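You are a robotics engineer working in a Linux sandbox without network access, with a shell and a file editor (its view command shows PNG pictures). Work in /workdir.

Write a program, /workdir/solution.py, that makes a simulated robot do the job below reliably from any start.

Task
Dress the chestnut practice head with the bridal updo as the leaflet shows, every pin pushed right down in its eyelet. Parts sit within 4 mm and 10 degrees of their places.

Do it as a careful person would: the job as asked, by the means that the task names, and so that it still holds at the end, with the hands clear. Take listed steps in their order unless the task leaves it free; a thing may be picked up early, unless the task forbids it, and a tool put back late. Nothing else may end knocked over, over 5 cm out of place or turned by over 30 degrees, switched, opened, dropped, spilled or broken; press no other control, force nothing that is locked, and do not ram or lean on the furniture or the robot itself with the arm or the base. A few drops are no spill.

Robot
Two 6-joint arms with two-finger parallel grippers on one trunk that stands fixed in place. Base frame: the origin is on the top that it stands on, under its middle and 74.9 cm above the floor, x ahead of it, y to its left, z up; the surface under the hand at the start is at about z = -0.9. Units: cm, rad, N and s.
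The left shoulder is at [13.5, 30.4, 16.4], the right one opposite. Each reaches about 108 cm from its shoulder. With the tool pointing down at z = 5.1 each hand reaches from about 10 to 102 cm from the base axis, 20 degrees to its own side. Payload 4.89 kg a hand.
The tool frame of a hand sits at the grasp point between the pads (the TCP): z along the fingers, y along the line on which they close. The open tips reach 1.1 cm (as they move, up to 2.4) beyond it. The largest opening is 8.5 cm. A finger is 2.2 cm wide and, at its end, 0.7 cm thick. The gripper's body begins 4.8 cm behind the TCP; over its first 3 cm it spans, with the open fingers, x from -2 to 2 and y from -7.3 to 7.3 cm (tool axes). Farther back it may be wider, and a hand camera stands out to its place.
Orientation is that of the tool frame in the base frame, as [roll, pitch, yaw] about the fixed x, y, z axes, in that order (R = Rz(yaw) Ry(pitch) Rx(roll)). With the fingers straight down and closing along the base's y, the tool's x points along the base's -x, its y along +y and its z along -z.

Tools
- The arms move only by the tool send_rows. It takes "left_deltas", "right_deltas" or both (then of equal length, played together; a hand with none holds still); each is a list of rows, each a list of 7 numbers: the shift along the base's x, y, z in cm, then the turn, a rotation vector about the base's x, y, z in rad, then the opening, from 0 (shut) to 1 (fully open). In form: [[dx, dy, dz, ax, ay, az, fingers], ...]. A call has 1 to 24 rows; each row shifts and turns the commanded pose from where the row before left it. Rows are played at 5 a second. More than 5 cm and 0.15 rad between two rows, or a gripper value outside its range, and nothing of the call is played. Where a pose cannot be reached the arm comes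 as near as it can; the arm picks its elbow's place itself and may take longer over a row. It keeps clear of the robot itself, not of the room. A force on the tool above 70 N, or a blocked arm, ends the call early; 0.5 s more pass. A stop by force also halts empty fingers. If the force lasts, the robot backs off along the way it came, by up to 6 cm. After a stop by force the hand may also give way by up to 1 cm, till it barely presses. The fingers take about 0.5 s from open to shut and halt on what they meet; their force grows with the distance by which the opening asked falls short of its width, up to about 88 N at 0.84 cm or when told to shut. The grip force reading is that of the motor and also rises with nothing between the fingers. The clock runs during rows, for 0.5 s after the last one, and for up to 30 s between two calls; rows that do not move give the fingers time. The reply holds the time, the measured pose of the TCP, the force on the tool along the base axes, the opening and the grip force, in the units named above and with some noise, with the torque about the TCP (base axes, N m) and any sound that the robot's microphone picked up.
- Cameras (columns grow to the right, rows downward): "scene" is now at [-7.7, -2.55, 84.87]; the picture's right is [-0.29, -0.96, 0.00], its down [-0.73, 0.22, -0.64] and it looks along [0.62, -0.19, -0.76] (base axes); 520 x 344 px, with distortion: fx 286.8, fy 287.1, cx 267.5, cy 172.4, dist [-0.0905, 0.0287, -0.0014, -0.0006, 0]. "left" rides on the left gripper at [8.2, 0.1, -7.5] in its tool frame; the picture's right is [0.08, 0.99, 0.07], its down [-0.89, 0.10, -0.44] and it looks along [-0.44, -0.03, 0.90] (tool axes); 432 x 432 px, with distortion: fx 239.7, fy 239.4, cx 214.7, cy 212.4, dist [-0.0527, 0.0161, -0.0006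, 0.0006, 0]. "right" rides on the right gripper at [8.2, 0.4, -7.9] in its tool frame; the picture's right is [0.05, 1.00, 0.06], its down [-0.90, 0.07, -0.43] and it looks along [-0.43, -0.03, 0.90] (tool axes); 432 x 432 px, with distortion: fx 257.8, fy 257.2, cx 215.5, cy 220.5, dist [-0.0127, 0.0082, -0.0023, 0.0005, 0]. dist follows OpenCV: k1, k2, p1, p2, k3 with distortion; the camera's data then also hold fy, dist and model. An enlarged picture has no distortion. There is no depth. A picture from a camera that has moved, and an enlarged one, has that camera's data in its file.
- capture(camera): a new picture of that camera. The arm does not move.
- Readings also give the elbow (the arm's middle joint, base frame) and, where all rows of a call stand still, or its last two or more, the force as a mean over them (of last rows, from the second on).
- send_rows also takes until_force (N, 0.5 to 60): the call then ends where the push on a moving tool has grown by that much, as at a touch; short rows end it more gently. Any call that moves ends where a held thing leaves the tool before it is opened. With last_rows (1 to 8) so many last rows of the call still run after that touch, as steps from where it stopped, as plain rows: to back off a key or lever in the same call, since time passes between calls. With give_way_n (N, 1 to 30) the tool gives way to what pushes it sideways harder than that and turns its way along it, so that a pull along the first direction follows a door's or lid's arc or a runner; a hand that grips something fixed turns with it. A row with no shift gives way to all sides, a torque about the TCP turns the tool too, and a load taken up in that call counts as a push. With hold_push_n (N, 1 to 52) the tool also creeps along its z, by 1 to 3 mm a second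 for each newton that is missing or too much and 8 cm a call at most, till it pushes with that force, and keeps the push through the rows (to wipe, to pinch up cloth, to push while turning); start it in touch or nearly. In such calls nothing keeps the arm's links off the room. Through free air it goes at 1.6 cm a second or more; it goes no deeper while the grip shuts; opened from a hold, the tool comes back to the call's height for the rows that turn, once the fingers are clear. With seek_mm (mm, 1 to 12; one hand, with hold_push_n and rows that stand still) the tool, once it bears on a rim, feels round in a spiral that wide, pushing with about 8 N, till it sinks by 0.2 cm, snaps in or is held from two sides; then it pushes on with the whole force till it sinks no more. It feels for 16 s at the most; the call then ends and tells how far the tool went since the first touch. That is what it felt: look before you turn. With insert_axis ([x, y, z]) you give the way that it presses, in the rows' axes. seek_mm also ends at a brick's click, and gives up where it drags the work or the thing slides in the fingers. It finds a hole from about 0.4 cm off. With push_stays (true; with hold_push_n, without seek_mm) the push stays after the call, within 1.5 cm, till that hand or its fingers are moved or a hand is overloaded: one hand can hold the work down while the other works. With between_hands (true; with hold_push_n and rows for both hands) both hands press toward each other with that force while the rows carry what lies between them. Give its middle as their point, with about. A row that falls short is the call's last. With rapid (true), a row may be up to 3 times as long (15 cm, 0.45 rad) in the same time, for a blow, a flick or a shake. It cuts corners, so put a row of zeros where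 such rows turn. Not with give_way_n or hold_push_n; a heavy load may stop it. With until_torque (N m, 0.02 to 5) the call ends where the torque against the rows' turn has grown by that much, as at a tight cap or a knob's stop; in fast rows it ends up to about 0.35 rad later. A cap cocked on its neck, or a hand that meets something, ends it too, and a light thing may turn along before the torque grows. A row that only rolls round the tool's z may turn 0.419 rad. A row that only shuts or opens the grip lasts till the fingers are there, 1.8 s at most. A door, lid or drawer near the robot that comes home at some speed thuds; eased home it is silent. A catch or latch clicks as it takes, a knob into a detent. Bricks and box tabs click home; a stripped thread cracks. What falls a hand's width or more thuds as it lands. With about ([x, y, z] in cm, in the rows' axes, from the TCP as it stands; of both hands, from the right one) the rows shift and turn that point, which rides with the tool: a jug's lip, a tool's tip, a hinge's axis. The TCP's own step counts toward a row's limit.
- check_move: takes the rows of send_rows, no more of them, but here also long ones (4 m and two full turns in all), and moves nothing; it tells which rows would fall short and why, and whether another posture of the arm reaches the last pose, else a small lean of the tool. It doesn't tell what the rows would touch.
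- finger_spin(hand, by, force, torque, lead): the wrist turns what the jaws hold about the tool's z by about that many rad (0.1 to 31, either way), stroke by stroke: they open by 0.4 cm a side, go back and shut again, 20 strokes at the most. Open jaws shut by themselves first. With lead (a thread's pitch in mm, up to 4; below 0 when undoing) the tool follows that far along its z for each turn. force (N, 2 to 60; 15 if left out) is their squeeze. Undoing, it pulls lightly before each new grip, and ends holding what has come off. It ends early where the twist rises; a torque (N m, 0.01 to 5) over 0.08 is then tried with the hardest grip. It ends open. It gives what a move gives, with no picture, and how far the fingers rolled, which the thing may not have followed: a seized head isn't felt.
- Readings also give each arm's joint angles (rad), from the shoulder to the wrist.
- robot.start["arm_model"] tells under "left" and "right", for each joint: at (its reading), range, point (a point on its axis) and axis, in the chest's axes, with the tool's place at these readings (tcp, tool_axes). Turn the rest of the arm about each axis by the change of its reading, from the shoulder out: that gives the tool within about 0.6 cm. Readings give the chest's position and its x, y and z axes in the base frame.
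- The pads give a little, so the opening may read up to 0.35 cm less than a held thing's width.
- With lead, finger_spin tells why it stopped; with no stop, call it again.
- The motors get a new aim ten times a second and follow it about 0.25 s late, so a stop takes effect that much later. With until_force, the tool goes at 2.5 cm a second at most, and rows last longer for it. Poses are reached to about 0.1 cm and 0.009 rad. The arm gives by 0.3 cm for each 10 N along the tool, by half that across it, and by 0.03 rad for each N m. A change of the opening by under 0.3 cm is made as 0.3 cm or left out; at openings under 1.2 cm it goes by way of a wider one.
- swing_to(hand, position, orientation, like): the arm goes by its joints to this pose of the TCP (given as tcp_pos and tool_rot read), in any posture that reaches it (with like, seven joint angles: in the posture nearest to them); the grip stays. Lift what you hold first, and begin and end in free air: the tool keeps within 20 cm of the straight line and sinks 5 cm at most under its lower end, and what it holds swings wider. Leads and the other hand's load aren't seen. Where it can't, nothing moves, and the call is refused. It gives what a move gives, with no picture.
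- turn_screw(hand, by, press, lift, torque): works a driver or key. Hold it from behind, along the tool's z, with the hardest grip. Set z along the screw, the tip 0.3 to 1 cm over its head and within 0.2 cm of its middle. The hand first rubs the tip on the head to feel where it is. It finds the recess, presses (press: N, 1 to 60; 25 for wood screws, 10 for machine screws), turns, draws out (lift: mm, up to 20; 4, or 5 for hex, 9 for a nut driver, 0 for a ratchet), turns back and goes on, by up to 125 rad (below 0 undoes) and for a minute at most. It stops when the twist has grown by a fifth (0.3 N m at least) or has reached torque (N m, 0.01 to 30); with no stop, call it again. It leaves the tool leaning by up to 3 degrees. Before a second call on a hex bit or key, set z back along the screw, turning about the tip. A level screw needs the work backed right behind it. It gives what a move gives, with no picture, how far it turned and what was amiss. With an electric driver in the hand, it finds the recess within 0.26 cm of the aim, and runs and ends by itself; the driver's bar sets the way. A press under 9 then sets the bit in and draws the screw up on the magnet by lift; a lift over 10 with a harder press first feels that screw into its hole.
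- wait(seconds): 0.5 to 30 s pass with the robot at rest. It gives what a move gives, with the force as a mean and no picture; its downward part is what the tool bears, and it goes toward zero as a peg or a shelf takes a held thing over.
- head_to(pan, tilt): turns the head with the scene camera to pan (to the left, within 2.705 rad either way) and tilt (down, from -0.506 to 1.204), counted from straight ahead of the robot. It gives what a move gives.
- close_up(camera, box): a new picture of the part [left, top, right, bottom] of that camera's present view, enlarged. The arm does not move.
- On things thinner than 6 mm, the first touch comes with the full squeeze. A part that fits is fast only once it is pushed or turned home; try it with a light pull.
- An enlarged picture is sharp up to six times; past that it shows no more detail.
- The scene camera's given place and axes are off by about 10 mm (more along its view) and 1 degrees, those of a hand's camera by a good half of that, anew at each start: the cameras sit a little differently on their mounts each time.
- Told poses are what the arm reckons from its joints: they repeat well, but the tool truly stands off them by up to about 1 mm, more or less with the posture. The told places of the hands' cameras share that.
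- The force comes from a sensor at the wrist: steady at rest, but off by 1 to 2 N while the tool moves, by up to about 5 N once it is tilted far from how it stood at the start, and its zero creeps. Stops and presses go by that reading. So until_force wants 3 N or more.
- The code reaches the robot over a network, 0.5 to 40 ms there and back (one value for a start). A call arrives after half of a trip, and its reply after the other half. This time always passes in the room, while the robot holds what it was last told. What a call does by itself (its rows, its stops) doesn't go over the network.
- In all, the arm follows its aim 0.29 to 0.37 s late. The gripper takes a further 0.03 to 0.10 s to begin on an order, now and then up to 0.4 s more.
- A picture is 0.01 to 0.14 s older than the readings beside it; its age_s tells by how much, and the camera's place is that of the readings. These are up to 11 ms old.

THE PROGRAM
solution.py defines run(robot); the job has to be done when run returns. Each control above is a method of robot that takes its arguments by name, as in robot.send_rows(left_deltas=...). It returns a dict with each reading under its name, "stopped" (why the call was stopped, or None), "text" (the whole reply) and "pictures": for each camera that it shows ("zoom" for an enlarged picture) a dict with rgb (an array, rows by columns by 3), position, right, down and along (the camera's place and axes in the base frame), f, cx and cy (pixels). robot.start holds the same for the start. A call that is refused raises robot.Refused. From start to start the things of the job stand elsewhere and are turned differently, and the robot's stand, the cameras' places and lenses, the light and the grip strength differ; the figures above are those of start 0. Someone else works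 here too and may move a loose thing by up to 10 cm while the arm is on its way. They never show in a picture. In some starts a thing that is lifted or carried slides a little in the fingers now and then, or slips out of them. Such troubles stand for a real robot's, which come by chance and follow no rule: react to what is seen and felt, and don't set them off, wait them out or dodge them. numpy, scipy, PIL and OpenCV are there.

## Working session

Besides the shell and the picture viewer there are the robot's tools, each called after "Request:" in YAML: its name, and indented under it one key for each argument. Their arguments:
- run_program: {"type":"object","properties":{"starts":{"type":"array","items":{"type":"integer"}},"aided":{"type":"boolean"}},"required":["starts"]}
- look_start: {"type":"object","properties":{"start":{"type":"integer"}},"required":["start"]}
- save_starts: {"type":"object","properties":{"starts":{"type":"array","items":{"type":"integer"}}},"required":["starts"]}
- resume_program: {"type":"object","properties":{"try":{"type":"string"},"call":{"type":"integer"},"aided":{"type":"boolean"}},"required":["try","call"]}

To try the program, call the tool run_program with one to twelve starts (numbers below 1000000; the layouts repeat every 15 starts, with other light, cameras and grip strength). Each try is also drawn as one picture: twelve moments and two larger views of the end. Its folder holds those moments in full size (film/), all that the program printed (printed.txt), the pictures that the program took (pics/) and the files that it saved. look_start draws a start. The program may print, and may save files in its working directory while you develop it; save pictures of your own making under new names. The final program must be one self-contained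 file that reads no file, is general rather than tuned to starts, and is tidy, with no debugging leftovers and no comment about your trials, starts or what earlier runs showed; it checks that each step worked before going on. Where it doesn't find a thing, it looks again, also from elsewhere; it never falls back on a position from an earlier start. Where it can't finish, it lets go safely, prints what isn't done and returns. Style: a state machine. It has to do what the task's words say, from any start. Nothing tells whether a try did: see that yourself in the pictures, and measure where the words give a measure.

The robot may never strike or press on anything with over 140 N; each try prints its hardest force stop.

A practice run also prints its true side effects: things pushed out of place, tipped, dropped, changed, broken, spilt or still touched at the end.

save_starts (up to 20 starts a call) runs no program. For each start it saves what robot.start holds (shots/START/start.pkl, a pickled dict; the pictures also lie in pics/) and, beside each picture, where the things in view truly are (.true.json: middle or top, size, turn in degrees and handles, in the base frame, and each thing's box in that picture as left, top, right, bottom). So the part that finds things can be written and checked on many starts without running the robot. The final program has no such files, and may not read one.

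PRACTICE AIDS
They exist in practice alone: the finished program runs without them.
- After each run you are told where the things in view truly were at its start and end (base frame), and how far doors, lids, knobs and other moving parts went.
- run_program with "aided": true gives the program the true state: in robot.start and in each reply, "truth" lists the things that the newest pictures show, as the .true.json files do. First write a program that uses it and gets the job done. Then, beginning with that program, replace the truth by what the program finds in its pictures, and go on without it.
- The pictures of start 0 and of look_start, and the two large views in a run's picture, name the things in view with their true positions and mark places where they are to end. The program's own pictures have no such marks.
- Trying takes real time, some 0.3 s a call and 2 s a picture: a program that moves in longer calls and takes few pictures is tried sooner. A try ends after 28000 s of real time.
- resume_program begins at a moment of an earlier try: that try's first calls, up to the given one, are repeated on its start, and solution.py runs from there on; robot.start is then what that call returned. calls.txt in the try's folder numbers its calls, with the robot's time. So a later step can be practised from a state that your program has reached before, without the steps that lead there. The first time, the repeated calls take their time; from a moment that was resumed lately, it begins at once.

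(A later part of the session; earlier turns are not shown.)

```bash
cd /workdir && cat src/d_shape.py
```

```text
# ---------------------------------------------------------------- shapes of the things

class Piece:
    """A convex piece of one material: the hull of discs (x, y, z, radius) that lie square to the thing's z."""

    def __init__(self, material, discs, marks, thickness=None):
        self.material, self.discs, self.marks, self.weight = material, np.array(discs, float), marks, 1.0
        self.thickness = thickness or self.discs[:, 3].max() or np.inf
        half = (-0.03, 0.03, 0.5, 1.0, 1.57, 2.14, 2.64) if self.discs[:, 3].any() else np.arange(15) * np.pi / 15
        self.angles = np.r_[half, np.pi + np.array(half)]

    def outline(self, centres, frames, picture):
        """For each pose: evenly spaced pixels of the outline, their outward normals, and its length in pixels."""
        spots = (centres - picture.place)[:, None] + self.discs[:, :3] @ frames.transpose(0, 2, 1)
        sight, axis = unit(spots.mean(1)), frames[:, None, :, 2]
        side = unit(np.cross(axis[:, 0], sight))
        ways = (np.cos(self.angles)[:, None] * side[:, None]
                + np.sin(self.angles)[:, None] * np.cross(sight, side)[:, None])
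        spokes = ways - dot(ways, axis)[..., None] * axis
        extents = ways @ spots.transpose(0, 2, 1) + norm(spokes)[..., None] * self.discs[:, 3]
        outermost = (extents / dot(spots, sight[:, None])[:, None]).argmax(-1)
        each = np.arange(len(centres))[:, None]
        corners = picture.project(picture.place + spots[each, outermost] + self.discs[outermost, 3:] * unit(spokes))

        edges = np.roll(corners, -1, 1) - corners
        ends = np.cumsum(norm(edges), 1)
        marks = ends[:, -1:] * (np.arange(self.marks) + 0.5) / self.marks
        edge = (ends[:, None] < marks[..., None]).sum(-1)
        along = unit(edges[each, edge])
        pixels = (corners + edges)[each, edge] - along * (ends[each, edge] - marks)[..., None]
        return pixels, along[..., ::-1] * [1, -1], ends[:, -1]


class Shape:
    """A thing turned about its z. Profiles are (height, radius) from the bottom up."""

    def __init__(self, name, profiles, scale, bore=0.0):
        self.name, self.scale = name, scale
        profiles = [(material, scale * np.array(profile, float)) for material, profile in profiles]
        self.pieces = [Piece(material, np.c_[np.zeros((len(profile), 2)), profile], 20) for material, profile in profiles]
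        corners = np.vstack([profile for _, profile in profiles])
        self.bottom, self.top, self.radius = corners[0, 0], corners[-1, 0], corners[:, 1].max()
        self.profile, corners = corners, np.maximum(corners, [-np.inf, 0.25])
        inner = corners[::-1] * [1, -1] + [0, self.radius + scale * bore if bore else 0]
        self.section = Section(np.vstack([corners, inner]))

    def lowest(self, axes):
        """How far the thing reaches below its origin when its z points these ways."""
        rise = axes[..., 2:]
        return (self.profile[:, 1] * np.sqrt(np.maximum(1 - rise ** 2, 0)) - self.profile[:, 0] * rise).max(-1)

    def obstacles(self, centre, axes):
        return [Turned(self.section, centre, axes[:, 2])]


class Pin(Shape):
    """Its origin is the middle of its head; `collar` is the height of the face that rests on the eyelet."""

    def __init__(self, name, length, collar, head, scale):
        shaft = ("brass", [(-length, 0.03), (0.3 - length, 0.135), (-collar, 0.135)])
        super().__init__(name, [shaft] + head, scale)
        self.collar, self.material, self.bulk = -collar * scale, head[-1][0], self.pieces[-1:]
        self.landmarks = np.outer((self.top, 0, 0, self.bottom + 1), UP)
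        self.balls = np.array([(0, 0, 0, 1.15 * self.radius)]
                              + [(0, 0, z, 0.5) for z in np.linspace(self.bottom + 0.3, -1, 4)])


class Hoop(Shape):
    """The bun or the plait ring: a round wall of hair with a circle of eyelets on top."""

    def __init__(self, name, profile, bore, count, circle, proud, scale):
        super().__init__(name, [("hair", profile)], scale, bore)
        self.bore, self.pitch = bore * scale, 2 * np.pi / count
        self.eyelets = circle * scale * heading(np.arange(count) * self.pitch) + self.top * UP
        self.pieces[0].marks, self.pieces[0].weight = 40, 0.25
        self.pieces[0].angles = np.arange(36) * np.pi / 18
        self.pieces += [Piece("brass", [(*(eyelet - drop * UP), EYELET_RADIUS * scale) for drop in (0, proud)], 12, 0.14)
                        for eyelet in self.eyelets]
        self.bulk, self.landmarks = self.pieces[:1], self.eyelets
        wall = (self.radius - self.bore) / 2
        self.balls = np.c_[(self.bore + wall) * heading(np.arange(12) * np.pi / 6), np.full(12, wall + 0.4)]


class Block:
    """A wooden pin holder."""

    def __init__(self, size):
        self.name, self.size = "holder", size
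        self.pieces = [Piece("wood", np.c_[Box(np.zeros(3), np.eye(3), size).corners(), np.zeros(8)], 48)]

    def obstacles(self, centre, axes):
        return [Box(centre, axes, self.size)]


class Easel:
    """The leaflet: a board that leans back over its foot plate, with two struts behind it."""

    def __init__(self, width):
        self.name, self.width = "leaflet", width
        self.pieces = [Piece("card", [(x * width, y * width, z * width, 0) for y in (-0.5, 0.5)
                                      for x, z in ((0.23, 0), (-0.23, 0), (-0.124, 0.632))], 80)]

    def obstacles(self, centre, axes):
        boxes = (((0.053, 0, 0.316), -0.51, (0.015, 1, 0.724)), ((0, 0, 0), 0, (0.46, 1, 0.02)),
                 ((-0.1, 0, 0.2), 0, (0.24, 0.62, 0.4)))
        return [Box(centre + axes @ at * self.width, axes @ turn([0, 1, 0], lean), np.array(size) * self.width)
                for at, lean, size in boxes]


def kit(scale):
    """The shapes of the head and of the updo's parts at this size."""
    ball = [(-0.73 * np.cos(a), 0.73 * np.sin(a)) for a in np.linspace(0.2, 2.95, 7)]
    shapes = [
        Shape("head", [("hair", [(-23.05, 6.55), (-22.4, 6.55), (-22.2, 4.7), (-19, 4.4), (-16.6, 6.6), (-14, 8.0),
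                                 (-10.5, 8.5), (-7, 8.1), (-5, 7.2), (-3.7, 6.0), (-2.8, 4.5), (-2.4, 1.3),
                                 (-0.4, 1.2), (0, 0.5)])], scale),
        Hoop("bun", [(-1.68, 3.5), (-1.2, 4.2), (-0.6, 4.47), (0, 4.5), (0.6, 4.45), (1.2, 4.1), (1.62, 3.3)],
             1.35, 5, 3.07, 0.03, scale),
        Hoop("ring", [(-1.1, 6.4), (-0.6, 7.05), (0, 7.25), (0.6, 7.0), (1.0, 6.5)], 5.0, 8, 6.09, 0.2, scale),
        Pin("pearl", 2.87, 1.02, [("brass", [(-1.02, 0.54), (-0.82, 0.54)]), ("pearl", ball)], scale),
        Pin("blossom", 2.7, 0.85, [("brass", [(-0.85, 0.54), (-0.68, 0.54)]),
                                   ("blossom", [(-0.55, 0.5), (-0.3, 0.78), (0, 0.93), (0.3, 1.0), (0.45, 0.6)])], scale),
        Pin("curl", 3.42, 0.8, [("hair", [(-0.8, 1.29), (0.8, 1.29)])], scale),
        Pin("rose", 5.1, 3.2, [("stem", [(-3.2, 0.54), (-2.8, 0.54)]), ("stem", [(-2.6, 0.39), (-1.2, 0.42)]),
                               ("rose", [(-0.75, 0.85), (-0.35, 1.3), (0.1, 1.48), (0.35, 1.3), (0.7, 0.6)])], scale)]
    return {shape.name: shape for shape in shapes}


# ---------------------------------------------------------------- fitting a shape to pictures

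def edge_match(piece, centres, frames, picture, spread):
    """For each pose: how much of the piece's outline the picture bears out, and how much of it is in view (cm)."""
    pixels, normals, length = piece.outline(centres, frames, picture)
    density = picture.pixels_per_cm(centres.mean(0))
    image = picture.material(piece.material)
    inside = sample(image, pixels - normals * min(max(spread * density, 1.0), piece.thickness * density))
    outside = sample(image, pixels + normals * max(spread * density, 1.2))
    step = dot(inside[..., 1:] - outside[..., 1:], inside[..., 1:] - outside[..., 1:])
    trust, clear_step = (1.0, 0.01) if piece.material == "pearl" else (0.8, 0.05)
    match = inside[..., 0] - np.minimum(inside[..., 0], outside[..., 0]) * (1 - trust * step / (step + clear_step))
    return np.nan_to_num(match).mean(1) * length / density, np.isfinite(match).mean(1) * length / density


def outline_scores(pieces, centres, frames, pictures, spread, doubt=0.0):
    """For each pose, the length of outline that the pictures bear out to within `spread`, less `doubt` of it all."""
    scores = np.zeros(len(centres))
    for picture, piece in itertools.product(pictures, pieces):
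        borne_out, in_view = edge_match(piece, centres, frames, picture, spread)
        scores += piece.weight * (borne_out - doubt * in_view)
    return scores / max(len(pictures), 1)


def climb(score, centre, axes, shifts, turns, spreads, count=100):
    """Improves a pose by the cross-entropy method, with one round for each of the narrowing `spreads`."""
    random = np.random.default_rng(0)
    mean, covariance = np.zeros(6), np.diag(np.r_[np.ones(3) * shifts, np.ones(3) * turns] ** 2)
    best = mean
    for spread in spreads:
        tries = np.vstack([mean, best, random.multivariate_normal(mean, covariance, count)])
        scores = score(centre + tries[:, :3], Rotation.from_rotvec(tries[:, 3:]).as_matrix() @ axes, spread)
        elite = tries[np.argsort(-scores)[:count // 8]]
        covariance = 0.25 * covariance + 0.75 * (elite - mean).T @ (elite - mean) / len(elite)
        mean, best = elite.mean(0), elite[0]
    return scores.max(), centre + mean[:3], Rotation.from_rotvec(mean[3:]).as_matrix() @ axes


def frames_along(axes):
    """Some frame for each z axis."""
    first = unit(np.cross(axes, [0.6, 0.64, 0.48]))
    return np.stack([first, np.cross(axes, first), axes], -1)


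def all_ways(count):
    """Unit vectors spread evenly over the sphere."""
    z = np.linspace(1, -1, count)
    return heading(2.39996 * np.arange(count)) * np.sqrt(1 - z * z)[:, None] + z[:, None] * UP


class Thing:
    """A shape at a place."""

    def __init__(self, shape, centre, axes=np.eye(3)):
        self.shape, self.name, self.centre, self.axes = shape, shape.name, np.asarray(centre, float), axes
        self.setbacks = 0

    @property
    def axis(self):
        return self.axes[:, 2]

    def obstacles(self):
        return self.shape.obstacles(self.centre, self.axes)

    def bulk(self):
        """A pin's head as an obstacle to the view of its shaft; nothing for other things."""
        discs = self.shape.bulk[0].discs
        ends = self.centre + discs[[0, -1], 2:3] * self.axis
        return [Cylinder(*ends, self.shape.radius, 0.3)] if isinstance(self.shape, Pin) else []

    def landmarks(self):
        """Points that a good view of the thing shows."""
        return self.centre + self.shape.landmarks @ self.axes.T

    def surface(self):
        """Points that span the thing."""
        discs = np.vstack([piece.discs for piece in self.shape.pieces])
        if not discs[:, 3].any():
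            discs = np.vstack([np.linspace(a, b, 9) for a, b in itertools.combinations(discs, 2)])
        rims = discs[:, None, :3] + discs[:, None, 3:] * heading(np.arange(16) * np.pi / 8)
        return self.centre + rims.reshape(-1, 3) @ self.axes.T

    def share(self, pictures, pieces, spread=0.2):
        """The share of these pieces' outlines that the pictures bear out."""
        lengths = [edge_match(piece, self.centre[None], self.axes[None], picture, spread)
                   for picture, piece in itertools.product(pictures, pieces)]
        return float(sum(borne_out[0] for borne_out, _ in lengths) / (sum(in_view[0] for _, in_view in lengths) + 0.1))
```

```bash
cd /workdir && cat src/e_find.py
```

```text
# ---------------------------------------------------------------- finding the things

def fused(pictures, material, points):
    """How likely all the pictures that show each point show this material there."""
    values = np.array([sample(picture.material(material), picture.project(points))[..., 0] for picture in pictures])
    return np.nansum(values, 0) / (np.isfinite(values).sum(0) + 0.3)


def colours(pictures, points):
    """The colours that the pictures show at the points."""
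    return np.vstack([sample(p.rgb.astype(np.float32), p.project(points))[p.shows(points)] for p in pictures])


def in_sight(eyes, points, obstacles, start=0.7):
    """The least gap between the obstacles and each line of sight, from `start` cm off its point."""
    shares = np.geomspace(0.025, 1, 22) - 0.025
    steps = start + (norm(eyes - points)[:, None] - start) * shares
    return clearance(points[..., None, :] + unit(eyes - points)[:, None] * steps[..., None], shares, obstacles, 1.0)


def showing(pictures, point, obstacles=()):
    """Those of the pictures that have the point in plain view."""
    return [p for p in pictures if p.shows(point, 5) and in_sight(p.place, point[None], obstacles)[0] > 0]


def mask_above(pictures, things, level):
    """Leaves out of the pictures what the parts of these things above a level hide."""
    for thing in things:
        surface = thing.surface()
        for picture in pictures:
            picture.mask(surface[surface[:, 2] > level])


def fit_standing(shape, centres, frames, pictures, spreads):
    """Slides and turns a shape on the table from the best of the given poses. Returns its score and the thing."""
    def score(at, turned, spread):
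        return outline_scores(shape.pieces, at, turned, pictures, spread, doubt=0.35)

    best = score(centres, frames, spreads[0]).argmax()
    value, *pose = climb(score, centres[best], frames[best], [spreads[0], spreads[0], 0], [0, 0, 0.12], spreads, 64)
    return value, Thing(shape, *pose)


def find_leaflet(pictures, places, direction):
    """The leaflet, whose foot is at one of the places and which stands roughly square to the table, or None."""
    inside = np.stack(grid((-5, 0, 4), (-16, -8, 0, 8, 16), (1, 8)), 1) @ turn(UP, direction).T
    likely = fused(pictures, "card", places[:, None] + inside).mean(1)
    near = places[likely.argmax()]
    pictures = [p for p in pictures if p.shows(near + inside).mean() > 0.1 and p.depth(near) > 20]
    x, y, yaw = grid((-4, 0, 4), (-5, 0, 5), direction + np.linspace(-0.3, 0.3, 5))
    centres, frames = near + np.stack([x, y, 0 * x], 1), turn(UP, yaw)
    fits = [fit_standing(Easel(width), centres, frames, pictures, np.geomspace(3, 0.7, 7)) for width in (39, 41, 43, 45, 47)]
    leaflet = max(fits, key=lambda fit: fit[0])[1]
    return leaflet if leaflet.share(pictures, leaflet.shape.pieces, 1.0) > 0.3 else None


def find_holders(pictures, places, scale):
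    """The wooden holders; each may stand on any face."""
    inside = np.array([(0, 0, 0.3), (0, 0, 3), (1.2, 0, 2.5), (-1.2, 0, 2.5), (0, 1.2, 2.5), (0, -1.2, 2.5)])
    likely = fused(pictures, "wood", places[:, None] + inside).mean(1)
    holders = []
    for _ in range(4):
        if likely.max() < 0.5:
            break
        near = places[(likely > 0.8 * likely.max()) & (norm(places - places[likely.argmax()]) < 13)].mean(0)
        views = showing(pictures, near + 3 * UP)
        x, y, yaw = grid((-2, 0, 2), (-2, 0, 2), np.arange(10) * np.pi / 10)
        centres, frames = near + np.stack([x, y, 0 * x], 1), turn(UP, yaw)
        sizes = [scale * np.roll([length, 9.07, 3.37], face) for length in (19.0, 14.3) for face in range(3)]
        holder = max((fit_standing(Block(size), centres + size[2] / 2 * UP, frames, views, np.geomspace(1.4, 0.2, 8))
                      for size in sizes), key=lambda fit: fit[0])[1]
        if holder.share(views, holder.shape.pieces, 0.4) > 0.5 and all(norm(holder.centre - h.centre) > 6 for h in holders):
            holders.append(holder)
            likely[holder.obstacles()[0].distance(places) < 2.5] = 0
        likely[norm(places - near) < 5] = 0
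    return holders


def fit_hoop(shape, near, pictures):
    """The bun or ring near a place, turned as its eyelets show."""
    def score(pieces):
        return lambda centres, frames, spread: outline_scores(pieces, centres, frames, pictures, spread)

    _, centre, _ = climb(score(shape.pieces[:1]), near, np.eye(3), 0.6, 0, np.geomspace(1, 0.3, 5), 64)
    frames = turn(UP, np.arange(0, shape.pitch, 0.025))
    axes = frames[score(shape.pieces[1:])(np.tile(centre, (len(frames), 1)), frames, 0.25).argmax()]
    return Thing(shape, *climb(score(shape.pieces), centre, axes, 0.15, [0, 0, 0.03], np.geomspace(0.25, 0.08, 7), 64)[1:])


def find_hoop(shape, pictures, places):
    """The bun or ring that lies at one of the places, or None."""
    spokes = heading(np.arange(12) * np.pi / 6)
    wall, outside, hole = (fused(pictures, "hair", places[:, None] + radius * spokes - shape.bottom * UP).mean(1)
                           for radius in ((shape.radius + shape.bore) / 2, shape.radius + 1.5, max(shape.bore - 2, 0)))
    likely = wall - outside - 0.3 * hole
    near = places[likely.argmax()] - shape.bottom * UP
    views = showing(pictures, near)
    hoop = fit_hoop(shape, near, views)
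    return hoop if hoop.share(views, shape.pieces[:1], 0.7) > 0.5 else None


def refit(thing, pieces, pictures, shifts, turns):
    """The thing, moved a little so that these pieces of it fit the pictures."""
    def score(centres, frames, spread):
        return outline_scores(pieces, centres, frames, pictures, spread) - 0.2 * norm(centres - thing.centre) ** 2

    return Thing(thing.shape, *climb(score, thing.centre, thing.axes, shifts, turns, np.geomspace(0.4, 0.06, 12), 120)[1:])


def swing_pin(shape, centre, score, ways):
    """The best pose of a pin whose head is near the centre and whose axis is near one of the ways."""
    frames = frames_along(ways)
    scores = score(np.tile(centre, (len(frames), 1)), frames, 0.3)
    fits = []
    for _ in range(4):
        start = frames[scores.argmax()]
        scores[angle_between(ways, start[:, 2]) < 0.3 * np.ptp(ways, axis=0).min()] = -np.inf
        fits.append(climb(score, centre, start, 0.15, 0.12, (0.3, 0.25, 0.2, 0.2, 0.15), 80))
    _, *pose = max(fits, key=lambda fit: fit[0])
    return Thing(shape, *climb(score, *pose, 0.1, 0.06, np.geomspace(0.2, 0.05, 9))[1:])


def fit_pin(shape, near, pictures, floor):
    """The loose pin that fits the pictures best with its head near the given place.

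    It tends to rest on the floor; a high head under which no shaft shows is that of an upright pin.
    """
    def head_alone(centres, frames, spread):
        lean = np.minimum(angle_between(frames[:, :, 2], UP), 0.5)
        return outline_scores(shape.bulk, centres, frames, pictures, spread) - lean

    def whole(centres, frames, spread):
        height = centres[:, 2] - shape.lowest(frames[:, :, 2]) - floor
        return (outline_scores(shape.pieces, centres, frames, pictures, spread, doubt=0.3)
                - 3 * np.maximum(-height - 0.25, 0) - 1.5 * np.clip(height - 0.25, 0, 0.5))

    _, centre, _ = climb(head_alone, near, np.eye(3), 0.35, 1.5, (0.5, 0.5, 0.4, 0.3, 0.3), 80)
    pin = swing_pin(shape, centre, whole, all_ways(700))
    if pin.share(pictures, shape.pieces[:1]) < 0.4 and centre[2] + shape.bottom > floor - 0.6:
        pin = Thing(shape, *climb(head_alone, centre, np.eye(3), 0.15, 0.2, np.geomspace(0.3, 0.06, 10))[1:])
    return pin


def fit_held_pin(expected, pictures, squeeze):
    """The pin between the fingers. It may have slid or swung, but hardly along `squeeze`, on which they close."""
    def score(centres, frames, spread):
        return (outline_scores(shape.pieces[:-1], centres, frames, pictures, spread, doubt=0.3)
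                + 0.4 * outline_scores(shape.bulk, centres, frames, pictures, spread, doubt=0.3)
                - norm(centres - expected.centre) ** 2 - 0.5 * angle_between(frames[:, :, 2], expected.axis)
                - np.minimum(40 * (frames[:, :, 2] @ squeeze) ** 2, 0.8))

    shape, ways = expected.shape, all_ways(3000)
    pin = swing_pin(shape, expected.centre, score, ways[angle_between(ways, expected.axis) < 1.1])
    swing = turn(np.cross(expected.axis, pin.axis), angle_between(expected.axis, pin.axis))
    return Thing(shape, pin.centre, swing @ expected.axes)


def register(picture, eyelet, scale):
    """Shifts the picture's camera so that an eyelet shows at its known place, if it shows clearly."""
    rim = Piece("brass", [(0, 0, z, EYELET_RADIUS * scale) for z in (0, -0.12)], 24, 0.14)
    _, seen, axes = climb(lambda centres, frames, spread: outline_scores([rim], centres, frames, [picture], spread),
                          eyelet, np.eye(3), 0.12, 0, np.geomspace(0.15, 0.05, 6))
    shift, sight = eyelet - seen, unit(eyelet - picture.place)
    shift -= sight * (shift @ sight)
    if outline_scores([rim], seen[None], axes[None], [picture], 0.1)[0] > 1.0 and norm(shift) < 0.4:
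        picture.place = picture.place + shift


def head_likeness(shape, pictures, points, obstacles):
    """How much each point looks like the middle of such a pin's head, over the pictures that have it in view."""
    values = []
    for picture in pictures:
        image = picture.material("gleam" if shape.name == "pearl" else shape.material)
        spokes = shape.radius * heading(np.arange(8) * np.pi / 4) @ picture.axes.T
        inside, outside = (sample(image, picture.project(points[:, None] + k * spokes))[..., 0] for k in (0.5, 1.4))
        value = inside.mean(1) - np.sort(outside, 1)[:, 2:7].mean(1)
        values.append(np.where(in_sight(picture.place, points, obstacles) > 0.2, value, np.nan))
    return np.nansum(values, 0) / (np.isfinite(values).sum(0) + 0.7)


def find_pin_heads(shape, pictures, points, obstacles):
    """Those of the points at which the head of such a pin seems to be, the likeliest first, with their likeness."""
    points = points[fused(pictures, "gleam" if shape.name == "pearl" else shape.material, points) > 0.12]
    likeness = head_likeness(shape, pictures, points, obstacles) if len(points) else np.zeros(0)
    found = []
    while len(points) and likeness.max() > 0.12 and len(found) < 8:
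        found.append((points[likeness.argmax()], likeness.max()))
        likeness[norm((points - found[-1][0]) * [1, 1, 0.6]) < shape.radius + 0.9] = 0
    return found


def find_screws(pictures, head, scale):
    """The bearing of one of the four bright screws in the head's black foot, or None."""
    angles = np.arange(720) * np.pi / 360
    circle = head.centre + scale * (5.8 * heading(angles) - 22.4 * UP)
    spokes = 0.36 * scale * heading(np.arange(12) * np.pi / 6)
    contrasts = []
    for picture in pictures:
        inside, outside = (sample(picture.material("card"), picture.project(circle[:, None] + k * spokes))[..., 3]
                           for k in (0.6, 1.45))
        contrast = np.clip(inside - outside, -0.1, 0.1).mean(1)
        contrasts.append(np.where(in_sight(picture.place, circle, head.obstacles(), 1.5) > 0, contrast, np.nan))
    contrasts = np.reshape(contrasts, (-1, 180))
    folded = ndimage.gaussian_filter1d(np.nansum(contrasts, 0) / (np.isfinite(contrasts).sum(0) + 0.5), 3, mode="wrap")
    return angles[folded.argmax()] if folded.max() > 0.04 else None
```

```bash
cd /workdir && cat src/f_arm.py src/g_bench.py
```

```text
# ---------------------------------------------------------------- one arm

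def sights_round(elevations, count):
    """Lines of sight from all round, looking down by the given angles."""
    bearings, elevations = grid(np.arange(count) * 2 * np.pi / count, elevations)
    return heading(bearings) * np.cos(elevations)[:, None] - UP * np.sin(elevations)[:, None]


class Arm:
    """Moves one arm round the obstacles and works its gripper and camera."""

    def __init__(self, robot, hand, surroundings):
        self.robot, self.hand, self.surroundings = robot, hand, surroundings
        self.linkage = Linkage(robot.start["arm_model"][hand], np.array(robot.start["chest position"]))
        self.partner = self.haven = None
        self.load = np.zeros((0, 4))
        self.fix, self.palette = np.zeros(6), Palette()
        self.random = np.random.default_rng(0)
        self._read(robot.start)
        self.grip = min(self.opening, MAX_OPENING)
        self.lens = {k: v for k, v in robot.start["pictures"][hand].items() if k != "rgb"}
        first = Picture(robot.start["pictures"][hand], self.fix)
        self.picture_size = first.size
        self.mount_place = (first.place - self.place) @ self.axes
        self.mount_axes = self.axes.T @ first.axes

    def _read(self, reply):
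        self.place = np.array(reply[self.hand + "_tcp_pos"], float)
        self.axes = Rotation.from_euler("xyz", reply[self.hand + "_tool_rot"]).as_matrix()
        self.force = np.array(reply[self.hand + "_wrist_force"], float)
        self.opening = float(reply[self.hand + "_gripper_width"])
        self.squeeze = float(reply[self.hand + "_grip_force"])
        self.posture = self.linkage.solve(self.place, self.axes)[0]
        self.stopped = reply["stopped"]
        self.settled = False

    # -- what is in the way

    def body(self, spare=1.8):
        """This arm as obstacles; with nothing to spare, the fingers are left out."""
        centres, radii = hand_balls(self.opening, False)
        kept = centres[:, 2] < (np.inf if spare else -1.5)
        links, link_radii = self.linkage.balls(self.posture)
        return [Balls(self.place + centres[kept] @ self.axes.T, radii[kept] + spare),
                Balls(links[:20], link_radii[:20] + spare), Balls(links[20:], link_radii[20:] + spare)]

    def fingers(self):
        """The fingers as obstacles to a view."""
        middles = [(0, side * (self.opening / 2 + 0.6), tip_reach(self.opening) - 3) for side in (-1, 1)]
        return [Box(self.place + self.axes @ middle, self.axes, (2 * FINGER_HALF_WIDTH, 1.2, 6)) for middle in middles]

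    def gaps(self, postures, obstacles, opening=None):
        """The arm's clearance in each posture: roughly with its load, or to the fingertips at a given opening."""
        if opening is None:
            centres, radii = hand_balls(self.opening, False)
            centres, radii, enough = np.vstack([centres, self.load[:, :3]]), np.r_[radii, self.load[:, 3]], 4.0
        else:
            centres, radii = hand_balls(opening, True)
            radii, enough = radii + 0.3 * (radii > 0), 1.2
        links, link_radii = self.linkage.balls(postures)
        gaps = clearance(links, link_radii + (0 if opening is None else 0.6), obstacles, enough)
        gaps[self.linkage.folded(postures)] = -9.0
        free = np.flatnonzero(gaps > -3)
        places, axes = self.linkage.pose(postures[free])
        hand = places[:, None] + centres @ axes.transpose(0, 2, 1)
        gaps[free] = np.minimum(gaps[free], clearance(hand, radii, obstacles, enough))
        return gaps

    def rate(self, places, axes, obstacles, opening=None):
        """Postures and clearances for tool poses; a pose out of reach has a clearance of minus infinity."""
        postures, reached = self.linkage.solve(places, axes)
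        gaps = np.full(len(postures), -np.inf)
        gaps[reached] = self.gaps(postures[reached], obstacles, opening)
        return postures, gaps

    def effort(self, postures):
        return norm((postures - self.posture) * Linkage.WEIGHT)

    # -- planning

    def _route(self, goal, margin=1.5):
        """Postures that lead from here to the goal, clear of everything."""
        obstacles = self.surroundings() + self.partner.body()
        ends = np.stack([self.posture, goal])
        end_gaps = self.gaps(ends, obstacles) - 0.15

        def free(a, b):
            steps = np.linspace(a, b, int(norm((b - a) * Linkage.WEIGHT) / 0.05) + 2)
            leeway = (end_gaps + 2.5 * norm((steps[:, None] - ends) * Linkage.WEIGHT)).min(1)
            return bool(np.all(self.gaps(steps, obstacles) >= np.minimum(margin, leeway)))

        if free(*ends):
            return list(ends)
        route = self._grow_trees(ends, free)
        route = [q for a, b in zip(route, route[1:]) for q in (a, (a + b) / 2)] + [goal]
        short, at = [route[0]], 0
        while at < len(route) - 1:
            at = next(k for k in range(len(route) - 1, at, -1) if k == at + 1 or free(route[at], route[k]))
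            short.append(route[at])
        return short

    def _grow_trees(self, ends, free):
        """Grows a random tree of free postures from each end until the two join."""
        trees = [[[ends[0]]], [[ends[1]]]]
        spread = np.array([0.25, 0.3, 0.4, 0.5, 0.4, 0.4])
        for step in range(1200):
            near, far = trees[step % 2], trees[1 - step % 2]
            aim = ends[0] + (ends[1] - ends[0]) * self.random.uniform(-0.1, 1.1) + self.random.normal(size=6) * spread
            aim = np.clip(aim - [0, 0.25, 0, 0, 0, 0], Linkage.LOW, Linkage.HIGH)
            branch = min(near, key=lambda b: norm((b[-1] - aim) * Linkage.WEIGHT))
            stride = self.random.uniform(0.15, 1.0) / norm((aim - branch[-1]) * Linkage.WEIGHT)
            new = branch[-1] + (aim - branch[-1]) * min(1.0, stride)
            if not free(branch[-1], new):
                continue
            near.append(branch + [new])
            facing = min(far, key=lambda b: norm((b[-1] - new) * Linkage.WEIGHT))
            if free(new, facing[-1]):
                route = near[-1] + facing[::-1]
                return route if step % 2 == 0 else route[::-1]
        raise Setback(f"the {self.hand} arm finds no free way")

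    # -- moving

    def _play(self, rows, **options):
        for first in range(0, len(rows), 24):
            batch = [[float(v) for v in row] for row in rows[first:first + 24]]
            reply = self.robot.send_rows(**{self.hand + "_deltas": batch}, **options)
            self._read(reply)
            if self.stopped:
                break
        return reply

    def _row(self, shift=(0, 0, 0), rotation=(0, 0, 0)):
        return [*shift, *rotation, np.clip(self.grip / MAX_OPENING, 0, 1)]

    def travel(self, goal):
        """Goes to a posture through free air; the other arm makes room if it has to."""
        if self.gaps(goal[None], self.partner.body())[0] < 1.5:
            self.partner.park()
        pace, self.haven = 0.65 if len(self.load) else 0.9, None
        for _ in range(3):
            route = self._route(goal)
            dense = np.vstack([np.linspace(a, b, 200) for a, b in zip(route, route[1:])])
            places, axes = self.linkage.pose(dense)
            turns = Rotation.from_matrix(axes[1:] @ axes[:-1].transpose(0, 2, 1)).magnitude()
            spent = np.r_[0, np.cumsum(np.maximum(norm(np.diff(places, axis=0)) / 5, turns / 0.15))] / pace
            speeds = np.r_[0.4, np.ones(int(spent[-1]) + 1), 0.4]
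            marks = np.r_[0, np.cumsum(speeds)] * spent[-1] / speeds.sum()
            places, axes = self.linkage.pose(np.stack([np.interp(marks, spent, q) for q in dense.T], 1))
            turns = Rotation.from_matrix(axes[1:] @ axes[:-1].transpose(0, 2, 1)).as_rotvec()
            self._play([self._row(s, t) for s, t in zip(np.diff(places, axis=0), turns)])
            if self.stopped:
                raise Mislaid(f"the {self.hand} arm was stopped: {self.stopped}")
            if norm(self.place - places[-1]) < 1.0:
                return
        raise Setback(f"the {self.hand} arm fell short")

    def go_to(self, place, axes):
        self.travel(self.linkage.solve(place, axes)[0])

    def park(self):
        self.travel(np.array([0.9 * np.sign(self.linkage.base[1]), -0.1, 1.45, 1.35, 0, 0]))

    def slide(self, place, axes=None, step=0.5, until_force=5.0):
        """Goes straight to a pose, `step` cm a row. Returns whether it got there without meeting that force."""
        shift, self.haven = place - self.place, self.place if self.haven is None else self.haven
        rotation = np.zeros(3) if axes is None else turn_between(self.axes, axes)
        count = int(max(norm(shift) / step, norm(rotation) / 0.06)) + 1
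        self._play([self._row(shift / count, rotation / count)] * count, until_force=until_force)
        return not self.stopped

    def back_off(self):
        """Returns to where the last way through free air ended."""
        if self.haven is not None:
            self.slide(self.haven, until_force=15)

        self.grip = float(np.clip(opening, 0, MAX_OPENING))
        self._play([self._row()])

    def grips(self):
        """Whether something keeps the fingers apart."""
        return self.squeeze > 2.5 and self.opening > 0.3

    # -- looking

    def camera_pose(self, place, axes):
        """Where the camera truly is when the tool is at this pose."""
        return (place + axes @ (self.mount_place + self.mount_axes @ self.fix[:3]),
                axes @ self.mount_axes @ Rotation.from_rotvec(self.fix[3:]).as_matrix())

    def viewpoints(self, target, sights, distances, aim=(0.0, -0.2)):
        """Free postures that see the target along the given lines of sight, at `aim` (tangents) in the picture.

        Returns the postures and, for each, the index of its line of sight.
        """
        index, rolls = grid(np.arange(len(sights)), np.arange(0, 2 * np.pi, np.pi / 9))
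        eye, eye_axes = self.camera_pose(np.zeros(3), np.eye(3))
        line = eye_axes @ unit([*aim, 1.0])
        frames = np.array([np.stack([*across(s), s], 1) for s in sights])
        axes = frames[index] @ turn(UP, rolls) @ np.stack([*across(line), line])
        places = target - (sights * np.reshape(distances, (-1, 1)))[index] - axes @ eye
        postures, gaps = self.rate(places, axes, self.surroundings() + self.partner.body())
        good = (gaps > 1.5) & (postures[:, 2] > 0.35)
        return postures[good], index[good]

    def look_from(self, eye, target):
        """Brings the camera as near as it can to this view."""
        sights = np.vstack([unit(target - eye), sights_round((0.85, 1.05, 1.25, 1.45), 16)])
        postures, index = self.viewpoints(target, sights, norm(target - eye), (0, -0.3))
        if not len(postures):
            raise Setback(f"the {self.hand} camera gets no view of the table")
        self.travel(postures[np.argmin(self.effort(postures) + 10 * angle_between(sights[index], sights[0]))])

    def best_view(self, points, blockers, elevations, distances, earlier=()):
        """The posture that best shows the points from another side than the earlier pictures, and its flaw."""
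        target = points.mean(0)
        sights = np.tile(sights_round(elevations, 16), (len(distances), 1))
        distances = np.repeat(distances, len(sights) // len(distances))
        eyes = target - sights * distances[:, None]
        flaws = np.mean([ramp(in_sight(eyes, point, blockers), 0.45, -0.1) for point in points], 0)
        for picture in earlier:
            apart = norm(np.cross(sights, unit(target - picture.place)))
            flaws = flaws + 0.8 * ramp(apart, 0.75, 0.2) ** 2
        keep = np.argsort(flaws + 1e-3 * norm(eyes - self.linkage.base))[:70]
        postures, index = self.viewpoints(target, sights[keep], distances[keep])
        if not len(postures):
            return None, np.inf
        best = np.argmin(self.effort(postures) + (20 * flaws + 0.1 * distances)[keep][index])
        return postures[best], flaws[keep][index[best]]

    def settle(self):
        """Lets the arm come fully to rest."""
        if not self.settled:
            self._play([self._row()] * 2)
            self.settled = True

    def mask_fingers(self, picture):
        for side in (-1, 1):
            picture.mask(self.place + finger_corners(self.opening, side, 0.1) @ self.axes.T)

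    def enlarge(self, box):
        self.settle()
        reply = self.robot.close_up(camera=self.hand, box=[int(round(v)) for v in box])
        picture = Picture(reply["pictures"]["zoom"], self.fix, self.palette)
        self.mask_fingers(picture)
        self.partner.mask_fingers(picture)
        return picture

    def close_up(self, target, width):
        """An enlarged picture, about `width` cm wide at the target."""
        eye, eye_axes = self.camera_pose(self.place, self.axes)
        local = (target - eye) @ eye_axes
        depth, lens, size = max(local[2], 1.0), self.lens, self.picture_size
        flat = local[:2] / depth
        k1, k2 = lens["dist"][:2] if lens.get("dist") is not None else (0, 0)
        pixel = lens["f"] * flat * (1 + k1 * (flat @ flat) + k2 * (flat @ flat) ** 2) + [lens["cx"], lens["cy"]]
        half = np.clip(width / 2 * lens["f"] / depth, size.min() / 12, size.min() / 2 - 1)
        pixel = np.clip(pixel, half, size - half)
        return self.enlarge([*(pixel - half), *(pixel + half)])

    def overview(self):
        """Two pictures that cover the part of the view that is free of the fingers."""
        width, side = self.picture_size[0], 0.6 * self.picture_size[1]
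        return [self.enlarge([left, 0, left + side, side]) for left in (0, width - side)]

# ---------------------------------------------------------------- what is known of the work

STEPS = ("bun", "ring") + ("pearl",) * 4 + ("blossom",) * 4 + ("curl",) * 5 + ("rose",)
HEAD_HEIGHT = 23.05


class Bench:
    """The table, the head, and the things on them. `top` is the top of the head's stub."""

    def __init__(self, foot, direction):
        self.direction = direction
        self.fittings, self.loose, self.worn = [], [], []
        table = turn(UP, direction)
        self.unseen = [Box(foot + table @ [-33, -34, 14], table, [26, 56, 30]), Cylinder(foot, foot + 26 * UP, 10, 3),
                       Box([75, 0, 8], np.eye(3), [84, 160, 17])]
        self.set_head(foot + 22 * UP, 1.0)

    def set_head(self, top, scale):
        """The head and all the parts share one scale."""
        self.top, self.scale, self.kit = top, scale, kit(scale)
        self.head, self.floor = Thing(self.kit["head"], top), top[2] - HEAD_HEIGHT * scale

    def things(self, without=None):
        return [thing for thing in [self.head] + self.fittings + self.loose + self.worn if thing is not without]

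    def obstacles(self, without=None):
        table = Box([60, 0, self.floor - 10], np.eye(3), [300, 300, 20])
        return [table] + self.unseen + [obstacle for thing in self.things(without) for obstacle in thing.obstacles()]

    def at(self, offsets):
        """Places from the middle of the head's foot: away from the robot, to the left and up."""
        return np.r_[self.top[:2], self.floor] + np.asarray(offsets, float) @ turn(UP, self.direction).T

    def area(self, step, ahead=(-36, 16), left=(-58, 58)):
        return self.at(np.stack(grid(np.arange(*ahead, step), np.arange(*left, step), 0), 1))

    def room(self, points, without=None, enough=4.0):
        """How far the points are from the things on the table."""
        return clearance(points[:, None], np.zeros(1), self.obstacles(without)[1:], enough)

    def on_table(self, hoop):
        return Thing(hoop.shape, np.r_[hoop.centre[:2], self.floor - hoop.shape.bottom], hoop.axes)

    # -- taking stock

    def wanted(self):
        """The steps that are still to do."""
        names = [thing.name for thing in self.worn]
        return [name for k, name in enumerate(STEPS) if STEPS[:k].count(name) >= names.count(name)]

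    def missing(self):
        names = [thing.name for thing in self.loose]
        return [name for name in dict.fromkeys(self.wanted()) if names.count(name) < self.wanted().count(name)]

    def take_stock(self, pictures):
        """Finds everything on the table anew."""
        leaflet = find_leaflet(pictures, self.area(2, (-44, -20), (-46, -16)), self.direction)
        if leaflet is None:
            raise Mislaid("the leaflet was not found")
        mask_above(pictures, [leaflet], self.floor + 2.5)
        self.unseen, self.fittings, self.loose = [], [leaflet], []
        places = self.area(1.0)
        for name in {"bun", "ring"} & set(self.wanted()):
            hoop = find_hoop(self.kit[name], pictures, places[self.room(places + UP) > 2])
            self.loose += [self.on_table(hoop)] if hoop else []
        self.fittings += find_holders(pictures, places[self.room(places + UP) > 1.2], self.scale)
        for name in ("rose", "blossom", "curl", "pearl"):
            if name in self.wanted():
                self._find_pins(self.kit[name], pictures, self.wanted().count(name))

    def _find_pins(self, shape, pictures, count):
        places = self.area(0.55)
        points = [places + UP]
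        for holder in self.fittings[1:]:
            near = places[holder.obstacles()[0].distance(places) < 2]
            points += [near + z * UP for z in np.arange(1.7, 4.4 * self.scale - shape.collar, 0.7)]
        points = np.vstack(points)
        obstacles = self.obstacles()[1:]
        heads = find_pin_heads(shape, pictures, points[self.room(points, enough=1.0) > 0.3], obstacles)
        if shape.name == "rose":
            stems = 2 * self.scale * all_ways(150)
            heads.sort(key=lambda head: -head[1] - 2 * fused(pictures, "stem", head[0] + stems).max())
        found = []
        for near, likeness in heads:
            if sum(merit > 1.2 for merit, _ in found) < count and all(norm(near - pin.centre) > 2 for _, pin in found):
                views = sorted(showing(pictures, near, obstacles), key=lambda picture: picture.depth(near))[:5]
                pin = fit_pin(shape, near, views, self.floor)
                found.append((likeness + pin.share(views, shape.bulk) + 0.6 * pin.share(views, shape.pieces[:1]), pin))
        self.loose += [pin for merit, pin in sorted(found, key=lambda item: -item[0])[:count] if merit > 0.75]

    # -- where the parts belong

    def seats(self):
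        """The free places of the next part, as things in their final poses, and how far it sinks into them."""
        name, scale = self.wanted()[0], self.scale
        shape = self.kit[name]
        if name in ("bun", "ring"):
            below, depth = (0.7, 2.4) if name == "bun" else (2.2, 4.25)
            return [Thing(shape, self.top - below * scale * UP, turn(UP, self.direction + np.pi / 2))], depth * scale
        eyelets = self.top[None]
        if name != "rose":
            hoop = self.worn[0 if name == "curl" else 1]
            eyelets = hoop.centre + hoop.shape.eyelets @ hoop.axes.T
        if name in ("pearl", "blossom"):
            square = np.abs(wrap(bearing(eyelets - self.top) - self.direction, np.pi / 2)) < np.pi / 8
            eyelets = eyelets[square == (name == "pearl")]
        seats = [Thing(shape, eyelet - shape.collar * UP) for eyelet in eyelets]
        return ([seat for seat in seats if all(norm(seat.centre - pin.centre) > 1.5 for pin in self.worn[2:])],
                shape.collar - shape.bottom)
```

```bash
cd /workdir && cat src/g_plan.py
```

```text
# ---------------------------------------------------------------- planning how to take and leave a thing

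class Hold:
    """A way to hold a thing: the tool's pose in the thing's frame, and the width between the pads.

    `plays` are the amounts by which the fingers may be opened beyond that width, the roomiest first.
    """

    def __init__(self, place, axes, width, plays, cost=0.0):
        self.place, self.axes, self.width, self.plays, self.cost = place, axes, width, plays, cost

    @classmethod
    def by_tips(cls, tips, axes, width, plays, cost):
        return cls(tips - tip_reach(width) * axes[:, 2], axes, width, plays, cost)

    def carried(self, shape, arm):
        """Where the thing is while this arm holds it so."""
        axes = arm.axes @ self.axes.T
        return Thing(shape, arm.place - axes @ self.place, axes)

    def as_seen(self, thing, arm):
        """This hold, corrected by where the held thing was seen."""
        return Hold((arm.place - thing.centre) @ thing.axes, thing.axes.T @ arm.axes, max(self.width, arm.opening),
                    self.plays)

    def load(self, shape):
        """Balls (tool frame) that cover the held thing."""
        return np.c_[(shape.balls[:, :3] - self.place) @ self.axes, shape.balls[:, 3]]


def slanted(degrees):
    """The tool's axes, turned from straight down about the line on which the fingers close."""
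    return turn([0, 1, 0], np.radians(degrees)) @ TOOL_DOWN


def head_holds(pin):
    """Holds by the two sides of a pin's head, at any slant, and with the head nearer to the pads' edges if need be."""
    holds = []
    for slant, aside, (depth, shy, cost) in itertools.product(
            range(-170, 181, 10), (0, -0.6, 0.6), ((0.7, 0, 0), (0.35, 0, 0.5), (0.3, 0.55, 2.0))):
        tips = slanted(slant) @ [aside, 0, depth] + shy * pin.top * np.sign(90 - abs(slant)) * UP
        holds.append(Hold.by_tips(tips, slanted(slant), 2 * pin.radius, (1.2, 0.6),
                                  cost + abs(aside) + min(abs(slant) / 50, 1.8) ** 2))
    return holds


def end_holds(pin, floor):
    """Holds by the two ends of a lying pin, for one that has no room at its sides."""
    axes, along = frame_along(pin.axis), unit(pin.axis * [1, 1, 0])
    ends = np.percentile((pin.surface() - pin.centre) @ along, [0, 100])
    level = np.stack([np.cross(along, UP), along, UP], 1)
    holds = []
    for slant, aside, flip in itertools.product(range(-40, 41, 10), (0, -0.4, 0.4, -0.75, 0.75), (0, np.pi)):
        tool = level @ slanted(slant) @ turn(UP, flip)
        height = floor + 0.15 + FINGER_HALF_WIDTH * abs(tool[2, 0]) - pin.centre[2]
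        holds.append(Hold.by_tips(level @ [aside, ends.mean(), height] @ axes, axes.T @ tool, np.ptp(ends), (1.2, 0.6),
                                  12 + abs(aside) + abs(slant) / 10))
    return holds


def corner_holds(bun):
    """Holds by the bun's wall with only a corner of one finger in the hole; a whole finger would wedge there."""
    holds = []
    for slant, flip in itertools.product((45, -45, 37, -37), (0, np.pi)):
        corner = np.array([0, 2.8 * bun.scale, bun.top - 1.2])
        holds.append(Hold.by_tips(corner + slanted(slant) @ [np.sign(slant) * FINGER_HALF_WIDTH, 0, 0],
                                  slanted(slant) @ turn(UP, flip), 3.35 * bun.scale, (1.0,), (45 - abs(slant)) / 4))
    return holds


def wall_holds(ring):
    """Holds by the ring's wall, leaning so that the outer finger all but meets the table and the inner one stays high."""
    width, play, holds = 2.55 * ring.scale, 0.8, []
    for slant, flip in itertools.product((0, -10, 10), (0, np.pi)):
        tool = turn([1, 0, 0], -0.47) @ slanted(slant) @ turn(UP, flip)
        height = ring.bottom + 0.13 - min((finger_corners(width + play, side, 0) @ tool[2]).min() for side in (-1, 1))
        place = (np.array([0, 5.85 * ring.scale, 0]) - tip_reach(width) * tool[:, 2]) * [1, 1, 0] + height * UP
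        holds.append(Hold(place, tool, width, (play,), abs(slant) / 3))
    return holds


def holds_for(shape):
    return {"bun": corner_holds, "ring": wall_holds}.get(shape.name, head_holds)(shape)


def pressing_holds(pin):
    """Ways to set the shut fingertips on a pin's head."""
    return [Hold.by_tips(pin.top * UP + slanted(slant) @ [np.sign(slant), 0, 0], slanted(slant), 0, (0,), abs(slant) / 25)
            for slant in (0, -20, 20, -32, 32, -45, 45)]


class Poses:
    """Poses that a thing may be left in or taken from, each with a cost and the height that it is lowered from."""

    def __init__(self, centres, frames, costs, heights):
        self.frames = frames
        self.centres = np.broadcast_to(centres, (len(frames), 3))
        self.costs, self.heights = np.broadcast_to(costs, len(frames)), np.broadcast_to(heights, len(frames))

    @classmethod
    def of(cls, thing, count, height=5.0):
        """A round thing as it lies, turned about its axis in so many ways."""
        return cls(thing.centre, frame_along(thing.axis) @ turn(UP, np.arange(count) * 2 * np.pi / count), 0, height)

    @classmethod
    def into(cls, seats, depth, hover, axes=np.eye(3), spin_cost=0.0):
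        """In or partly in one of the seats: far enough for the part to find the rest of the way when let go."""
        shape = seats[0].shape
        if isinstance(shape, Hoop):
            spins = bearing(seats[0].axes[:, 0]) - bearing(axes[:, 0]) + np.arange(0, 6.28, shape.pitch)
            shorts = np.arange(0.15, 0.65 * depth, 0.2)
        else:
            spins, shorts = np.arange(20) * np.pi / 10, np.linspace(0.1, depth - 0.95, 4)
        seat, spin, short = grid(np.arange(len(seats)), wrap(spins), shorts)
        centres = np.array([seat.centre for seat in seats])[seat] + short[:, None] * UP
        return cls(centres, turn(UP, spin) @ axes, 3 * (short / depth) + spin_cost * np.abs(spin), depth - short + hover)

    def tools(self, holds):
        """The tool's places and axes for every hold (first index) and pose."""
        places, axes = np.array([hold.place for hold in holds]), np.array([hold.axes for hold in holds])
        return self.centres + np.einsum("pij,hj->hpi", self.frames, places), self.frames @ axes[:, None]


class Stance:
    """Where the tool takes or leaves a thing, and its straight ways from there with and without the thing."""

    def __init__(self, hold, place, axes, opening, centre, cost, empty_way, loaded_way):
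        self.hold, self.place, self.axes, self.opening, self.centre = hold, place, axes, opening, centre
        self.cost, self.empty_way, self.loaded_way = cost, empty_way, loaded_way


def awkwardness(arm, places, axes, obstacles, opening):
    """A cost for each tool pose that grows near obstacles and the joints' ends; infinite where it won't do."""
    costs = np.full(places.shape[:-1], np.inf)
    downward = axes[..., 2, 2] < -0.15
    postures, gaps = arm.rate(places[downward], axes[downward], obstacles, opening)
    slack = np.minimum(postures - Linkage.LOW, Linkage.HIGH - postures)
    costs[downward] = np.where(gaps > 0.1, 3 * np.sum(ramp(slack, 0.35, 0) ** 2, -1) + 2 * ramp(gaps, 0.5, 0.1) ** 2
                               + 0.1 * arm.effort(postures), np.inf)
    return costs


def hold_costs(arm, holds, poses, obstacles, plays):
    """The cost of each play, hold and pose."""
    places, axes = poses.tools(holds)
    return np.array([awkwardness(arm, places, axes, obstacles, holds[0].width + play) + 1.5 * tighter + poses.costs
                     for tighter, play in enumerate(plays)])


def free_way(arm, place, axes, ways, obstacles, opening, load=None):
    """The first of the straight ways from a tool pose on which neither arm nor load comes too near anything."""
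    for way in ways:
        places = place + np.array([0, 0.1, 0.25, 0.45, 0.7, 1.0])[:, None] * way
        postures, gaps = arm.rate(places[1:], np.tile(axes, (5, 1, 1)), obstacles, opening)
        if gaps.min() < 0.08 or np.ptp(postures, axis=0).max() > 1:
            continue
        if load is not None:
            gaps = clearance(places[:, None] + load[:, :3] @ axes.T, load[:, 3], obstacles[1:])
            if gaps.min() < min(gaps[0], 0.2) - 0.15:
                continue
        return way
    return None


def best_stance(arm, hold, shape, poses, obstacles, taking=False):
    """The cheapest stance for this hold among the poses, or None."""
    plays = hold.plays if taking else hold.plays[-1:]
    costs = hold_costs(arm, [hold], poses, obstacles, plays)[:, 0]
    (places,), (tools,) = poses.tools([hold])
    for play, pose in zip(*np.unravel_index(np.argsort(costs, axis=None)[:min(12, np.isfinite(costs).sum())], costs.shape)):
        place, axes, opening, height = places[pose], tools[pose], hold.width + plays[play], poses.heights[pose]
        rise, back = unit(UP - axes[2, 1] * axes[:, 1]), -axes[:, 2]
        empty_way = free_way(arm, place, axes, max(height, 4) * np.array([rise, back]), obstacles, opening)
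        if empty_way is None:
            continue
        stuck_in = isinstance(shape, Pin) and poses.frames[pose][2, 2] > 0.97
        lifts = [UP, unit(UP + back), back] if taking and not stuck_in else [UP]
        loaded_way = free_way(arm, place, axes, height * np.array(lifts), obstacles, hold.width,
                              hold.load(shape) if len(lifts) > 1 else None)
        if loaded_way is not None:
            return Stance(hold, place, axes, opening, poses.centres[pose], costs[play, pose], empty_way, loaded_way)
    return None


class Move:
    """How one arm takes a thing and where it leaves it."""

    def __init__(self, arm, take, put):
        self.arm, self.take, self.put = arm, take, put
        self.cost = take.hold.cost + take.cost + put.cost


def plan_move(arms, thing, holds, starts, goals, obstacles):
    """The cheapest move of a thing from one of the starts to one of each arm's goals, or None."""
    options = []
    for arm in arms:
        costs = hold_costs(arm, holds, starts, obstacles, holds[0].plays).min((0, 2))
        options += [(cost + hold.cost, arm, hold) for cost, hold in zip(costs, holds) if np.isfinite(cost)]
    best, ends = None, {}
    for cost, arm, hold in sorted(options, key=lambda option: option[0]):
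        if best and cost > best.cost - 0.6:
            break
        if arm not in ends:
            ends[arm] = goals(arm)
        put = best_stance(arm, hold, thing.shape, ends[arm], obstacles)
        if put and (not best or cost + put.cost < best.cost):
            take = best_stance(arm, hold, thing.shape, starts, obstacles, taking=True)
            if take and (not best or Move(arm, take, put).cost < best.cost):
                best = Move(arm, take, put)
    return best


def resting_poses(arm, thing, bench):
    """Poses on free parts of the table from which this arm can take the thing well."""
    shape, spots = thing.shape, bench.area(3, (-27, 1), (-39, 40))
    room = np.minimum(bench.room(spots + UP, thing, 10), bench.room(spots + 11 * UP, thing, 10)) - shape.radius
    spots, room = spots[room > 2.0], room[room > 2.0]
    spot, yaw = grid(np.arange(len(spots)), np.arange(12) * np.pi / 6)
    if isinstance(shape, Hoop):
        lying, holds = turn(UP, yaw), holds_for(shape)[:2]
        attitudes, extras, drops = np.eye(3)[None], np.zeros(1), (0.15,)
    else:
        lying = turn(UP, yaw) @ turn([0, 1, 0], np.pi / 2)
        holds = [Hold.by_tips(np.zeros(3), slanted(-45) @ turn(UP, flip), 2 * shape.radius, (1.2,), 0) for flip in (0, np.pi)]
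        as_it_is = angle_between(thing.axis, UP) - np.pi / 2
        attitudes = np.vstack([turn([0, 1, 0], [0, -0.25, 0.17, as_it_is]) @ turn(UP, flip) for flip in (0, np.pi)])
        extras, drops = np.tile([0, 0.5, 1, 7 * abs(as_it_is)], 2), (0.15, 0.45, 0.75)
    handy = Poses(spots[spot] + 1.5 * UP, lying, 0, 0)
    costs = (hold_costs(arm, holds, handy, bench.obstacles(thing), (1.2,)).min((0, 1))
             + (0.03 * norm(spots - thing.centre) + 4 * ramp(room, 7, 2))[spot])
    ranks = np.minimum(costs, 8).reshape(-1, 12).mean(1)
    chosen = []
    for index in np.argsort(ranks):
        if len(chosen) < 4 and all(norm(spots[index] - spots[k]) > 8 for k in chosen):
            chosen.append(index)
    pose, attitude, drop = grid(np.flatnonzero(np.isin(spot, chosen) & np.isfinite(costs)), np.arange(len(attitudes)), drops)
    frames = lying[pose] @ attitudes[attitude]
    centres = spots[spot[pose]] + (shape.lowest(frames[:, :, 2]) + drop)[:, None] * UP
    return Poses(centres, frames, costs[pose] + 2 * drop + extras[attitude], 4.0)
```

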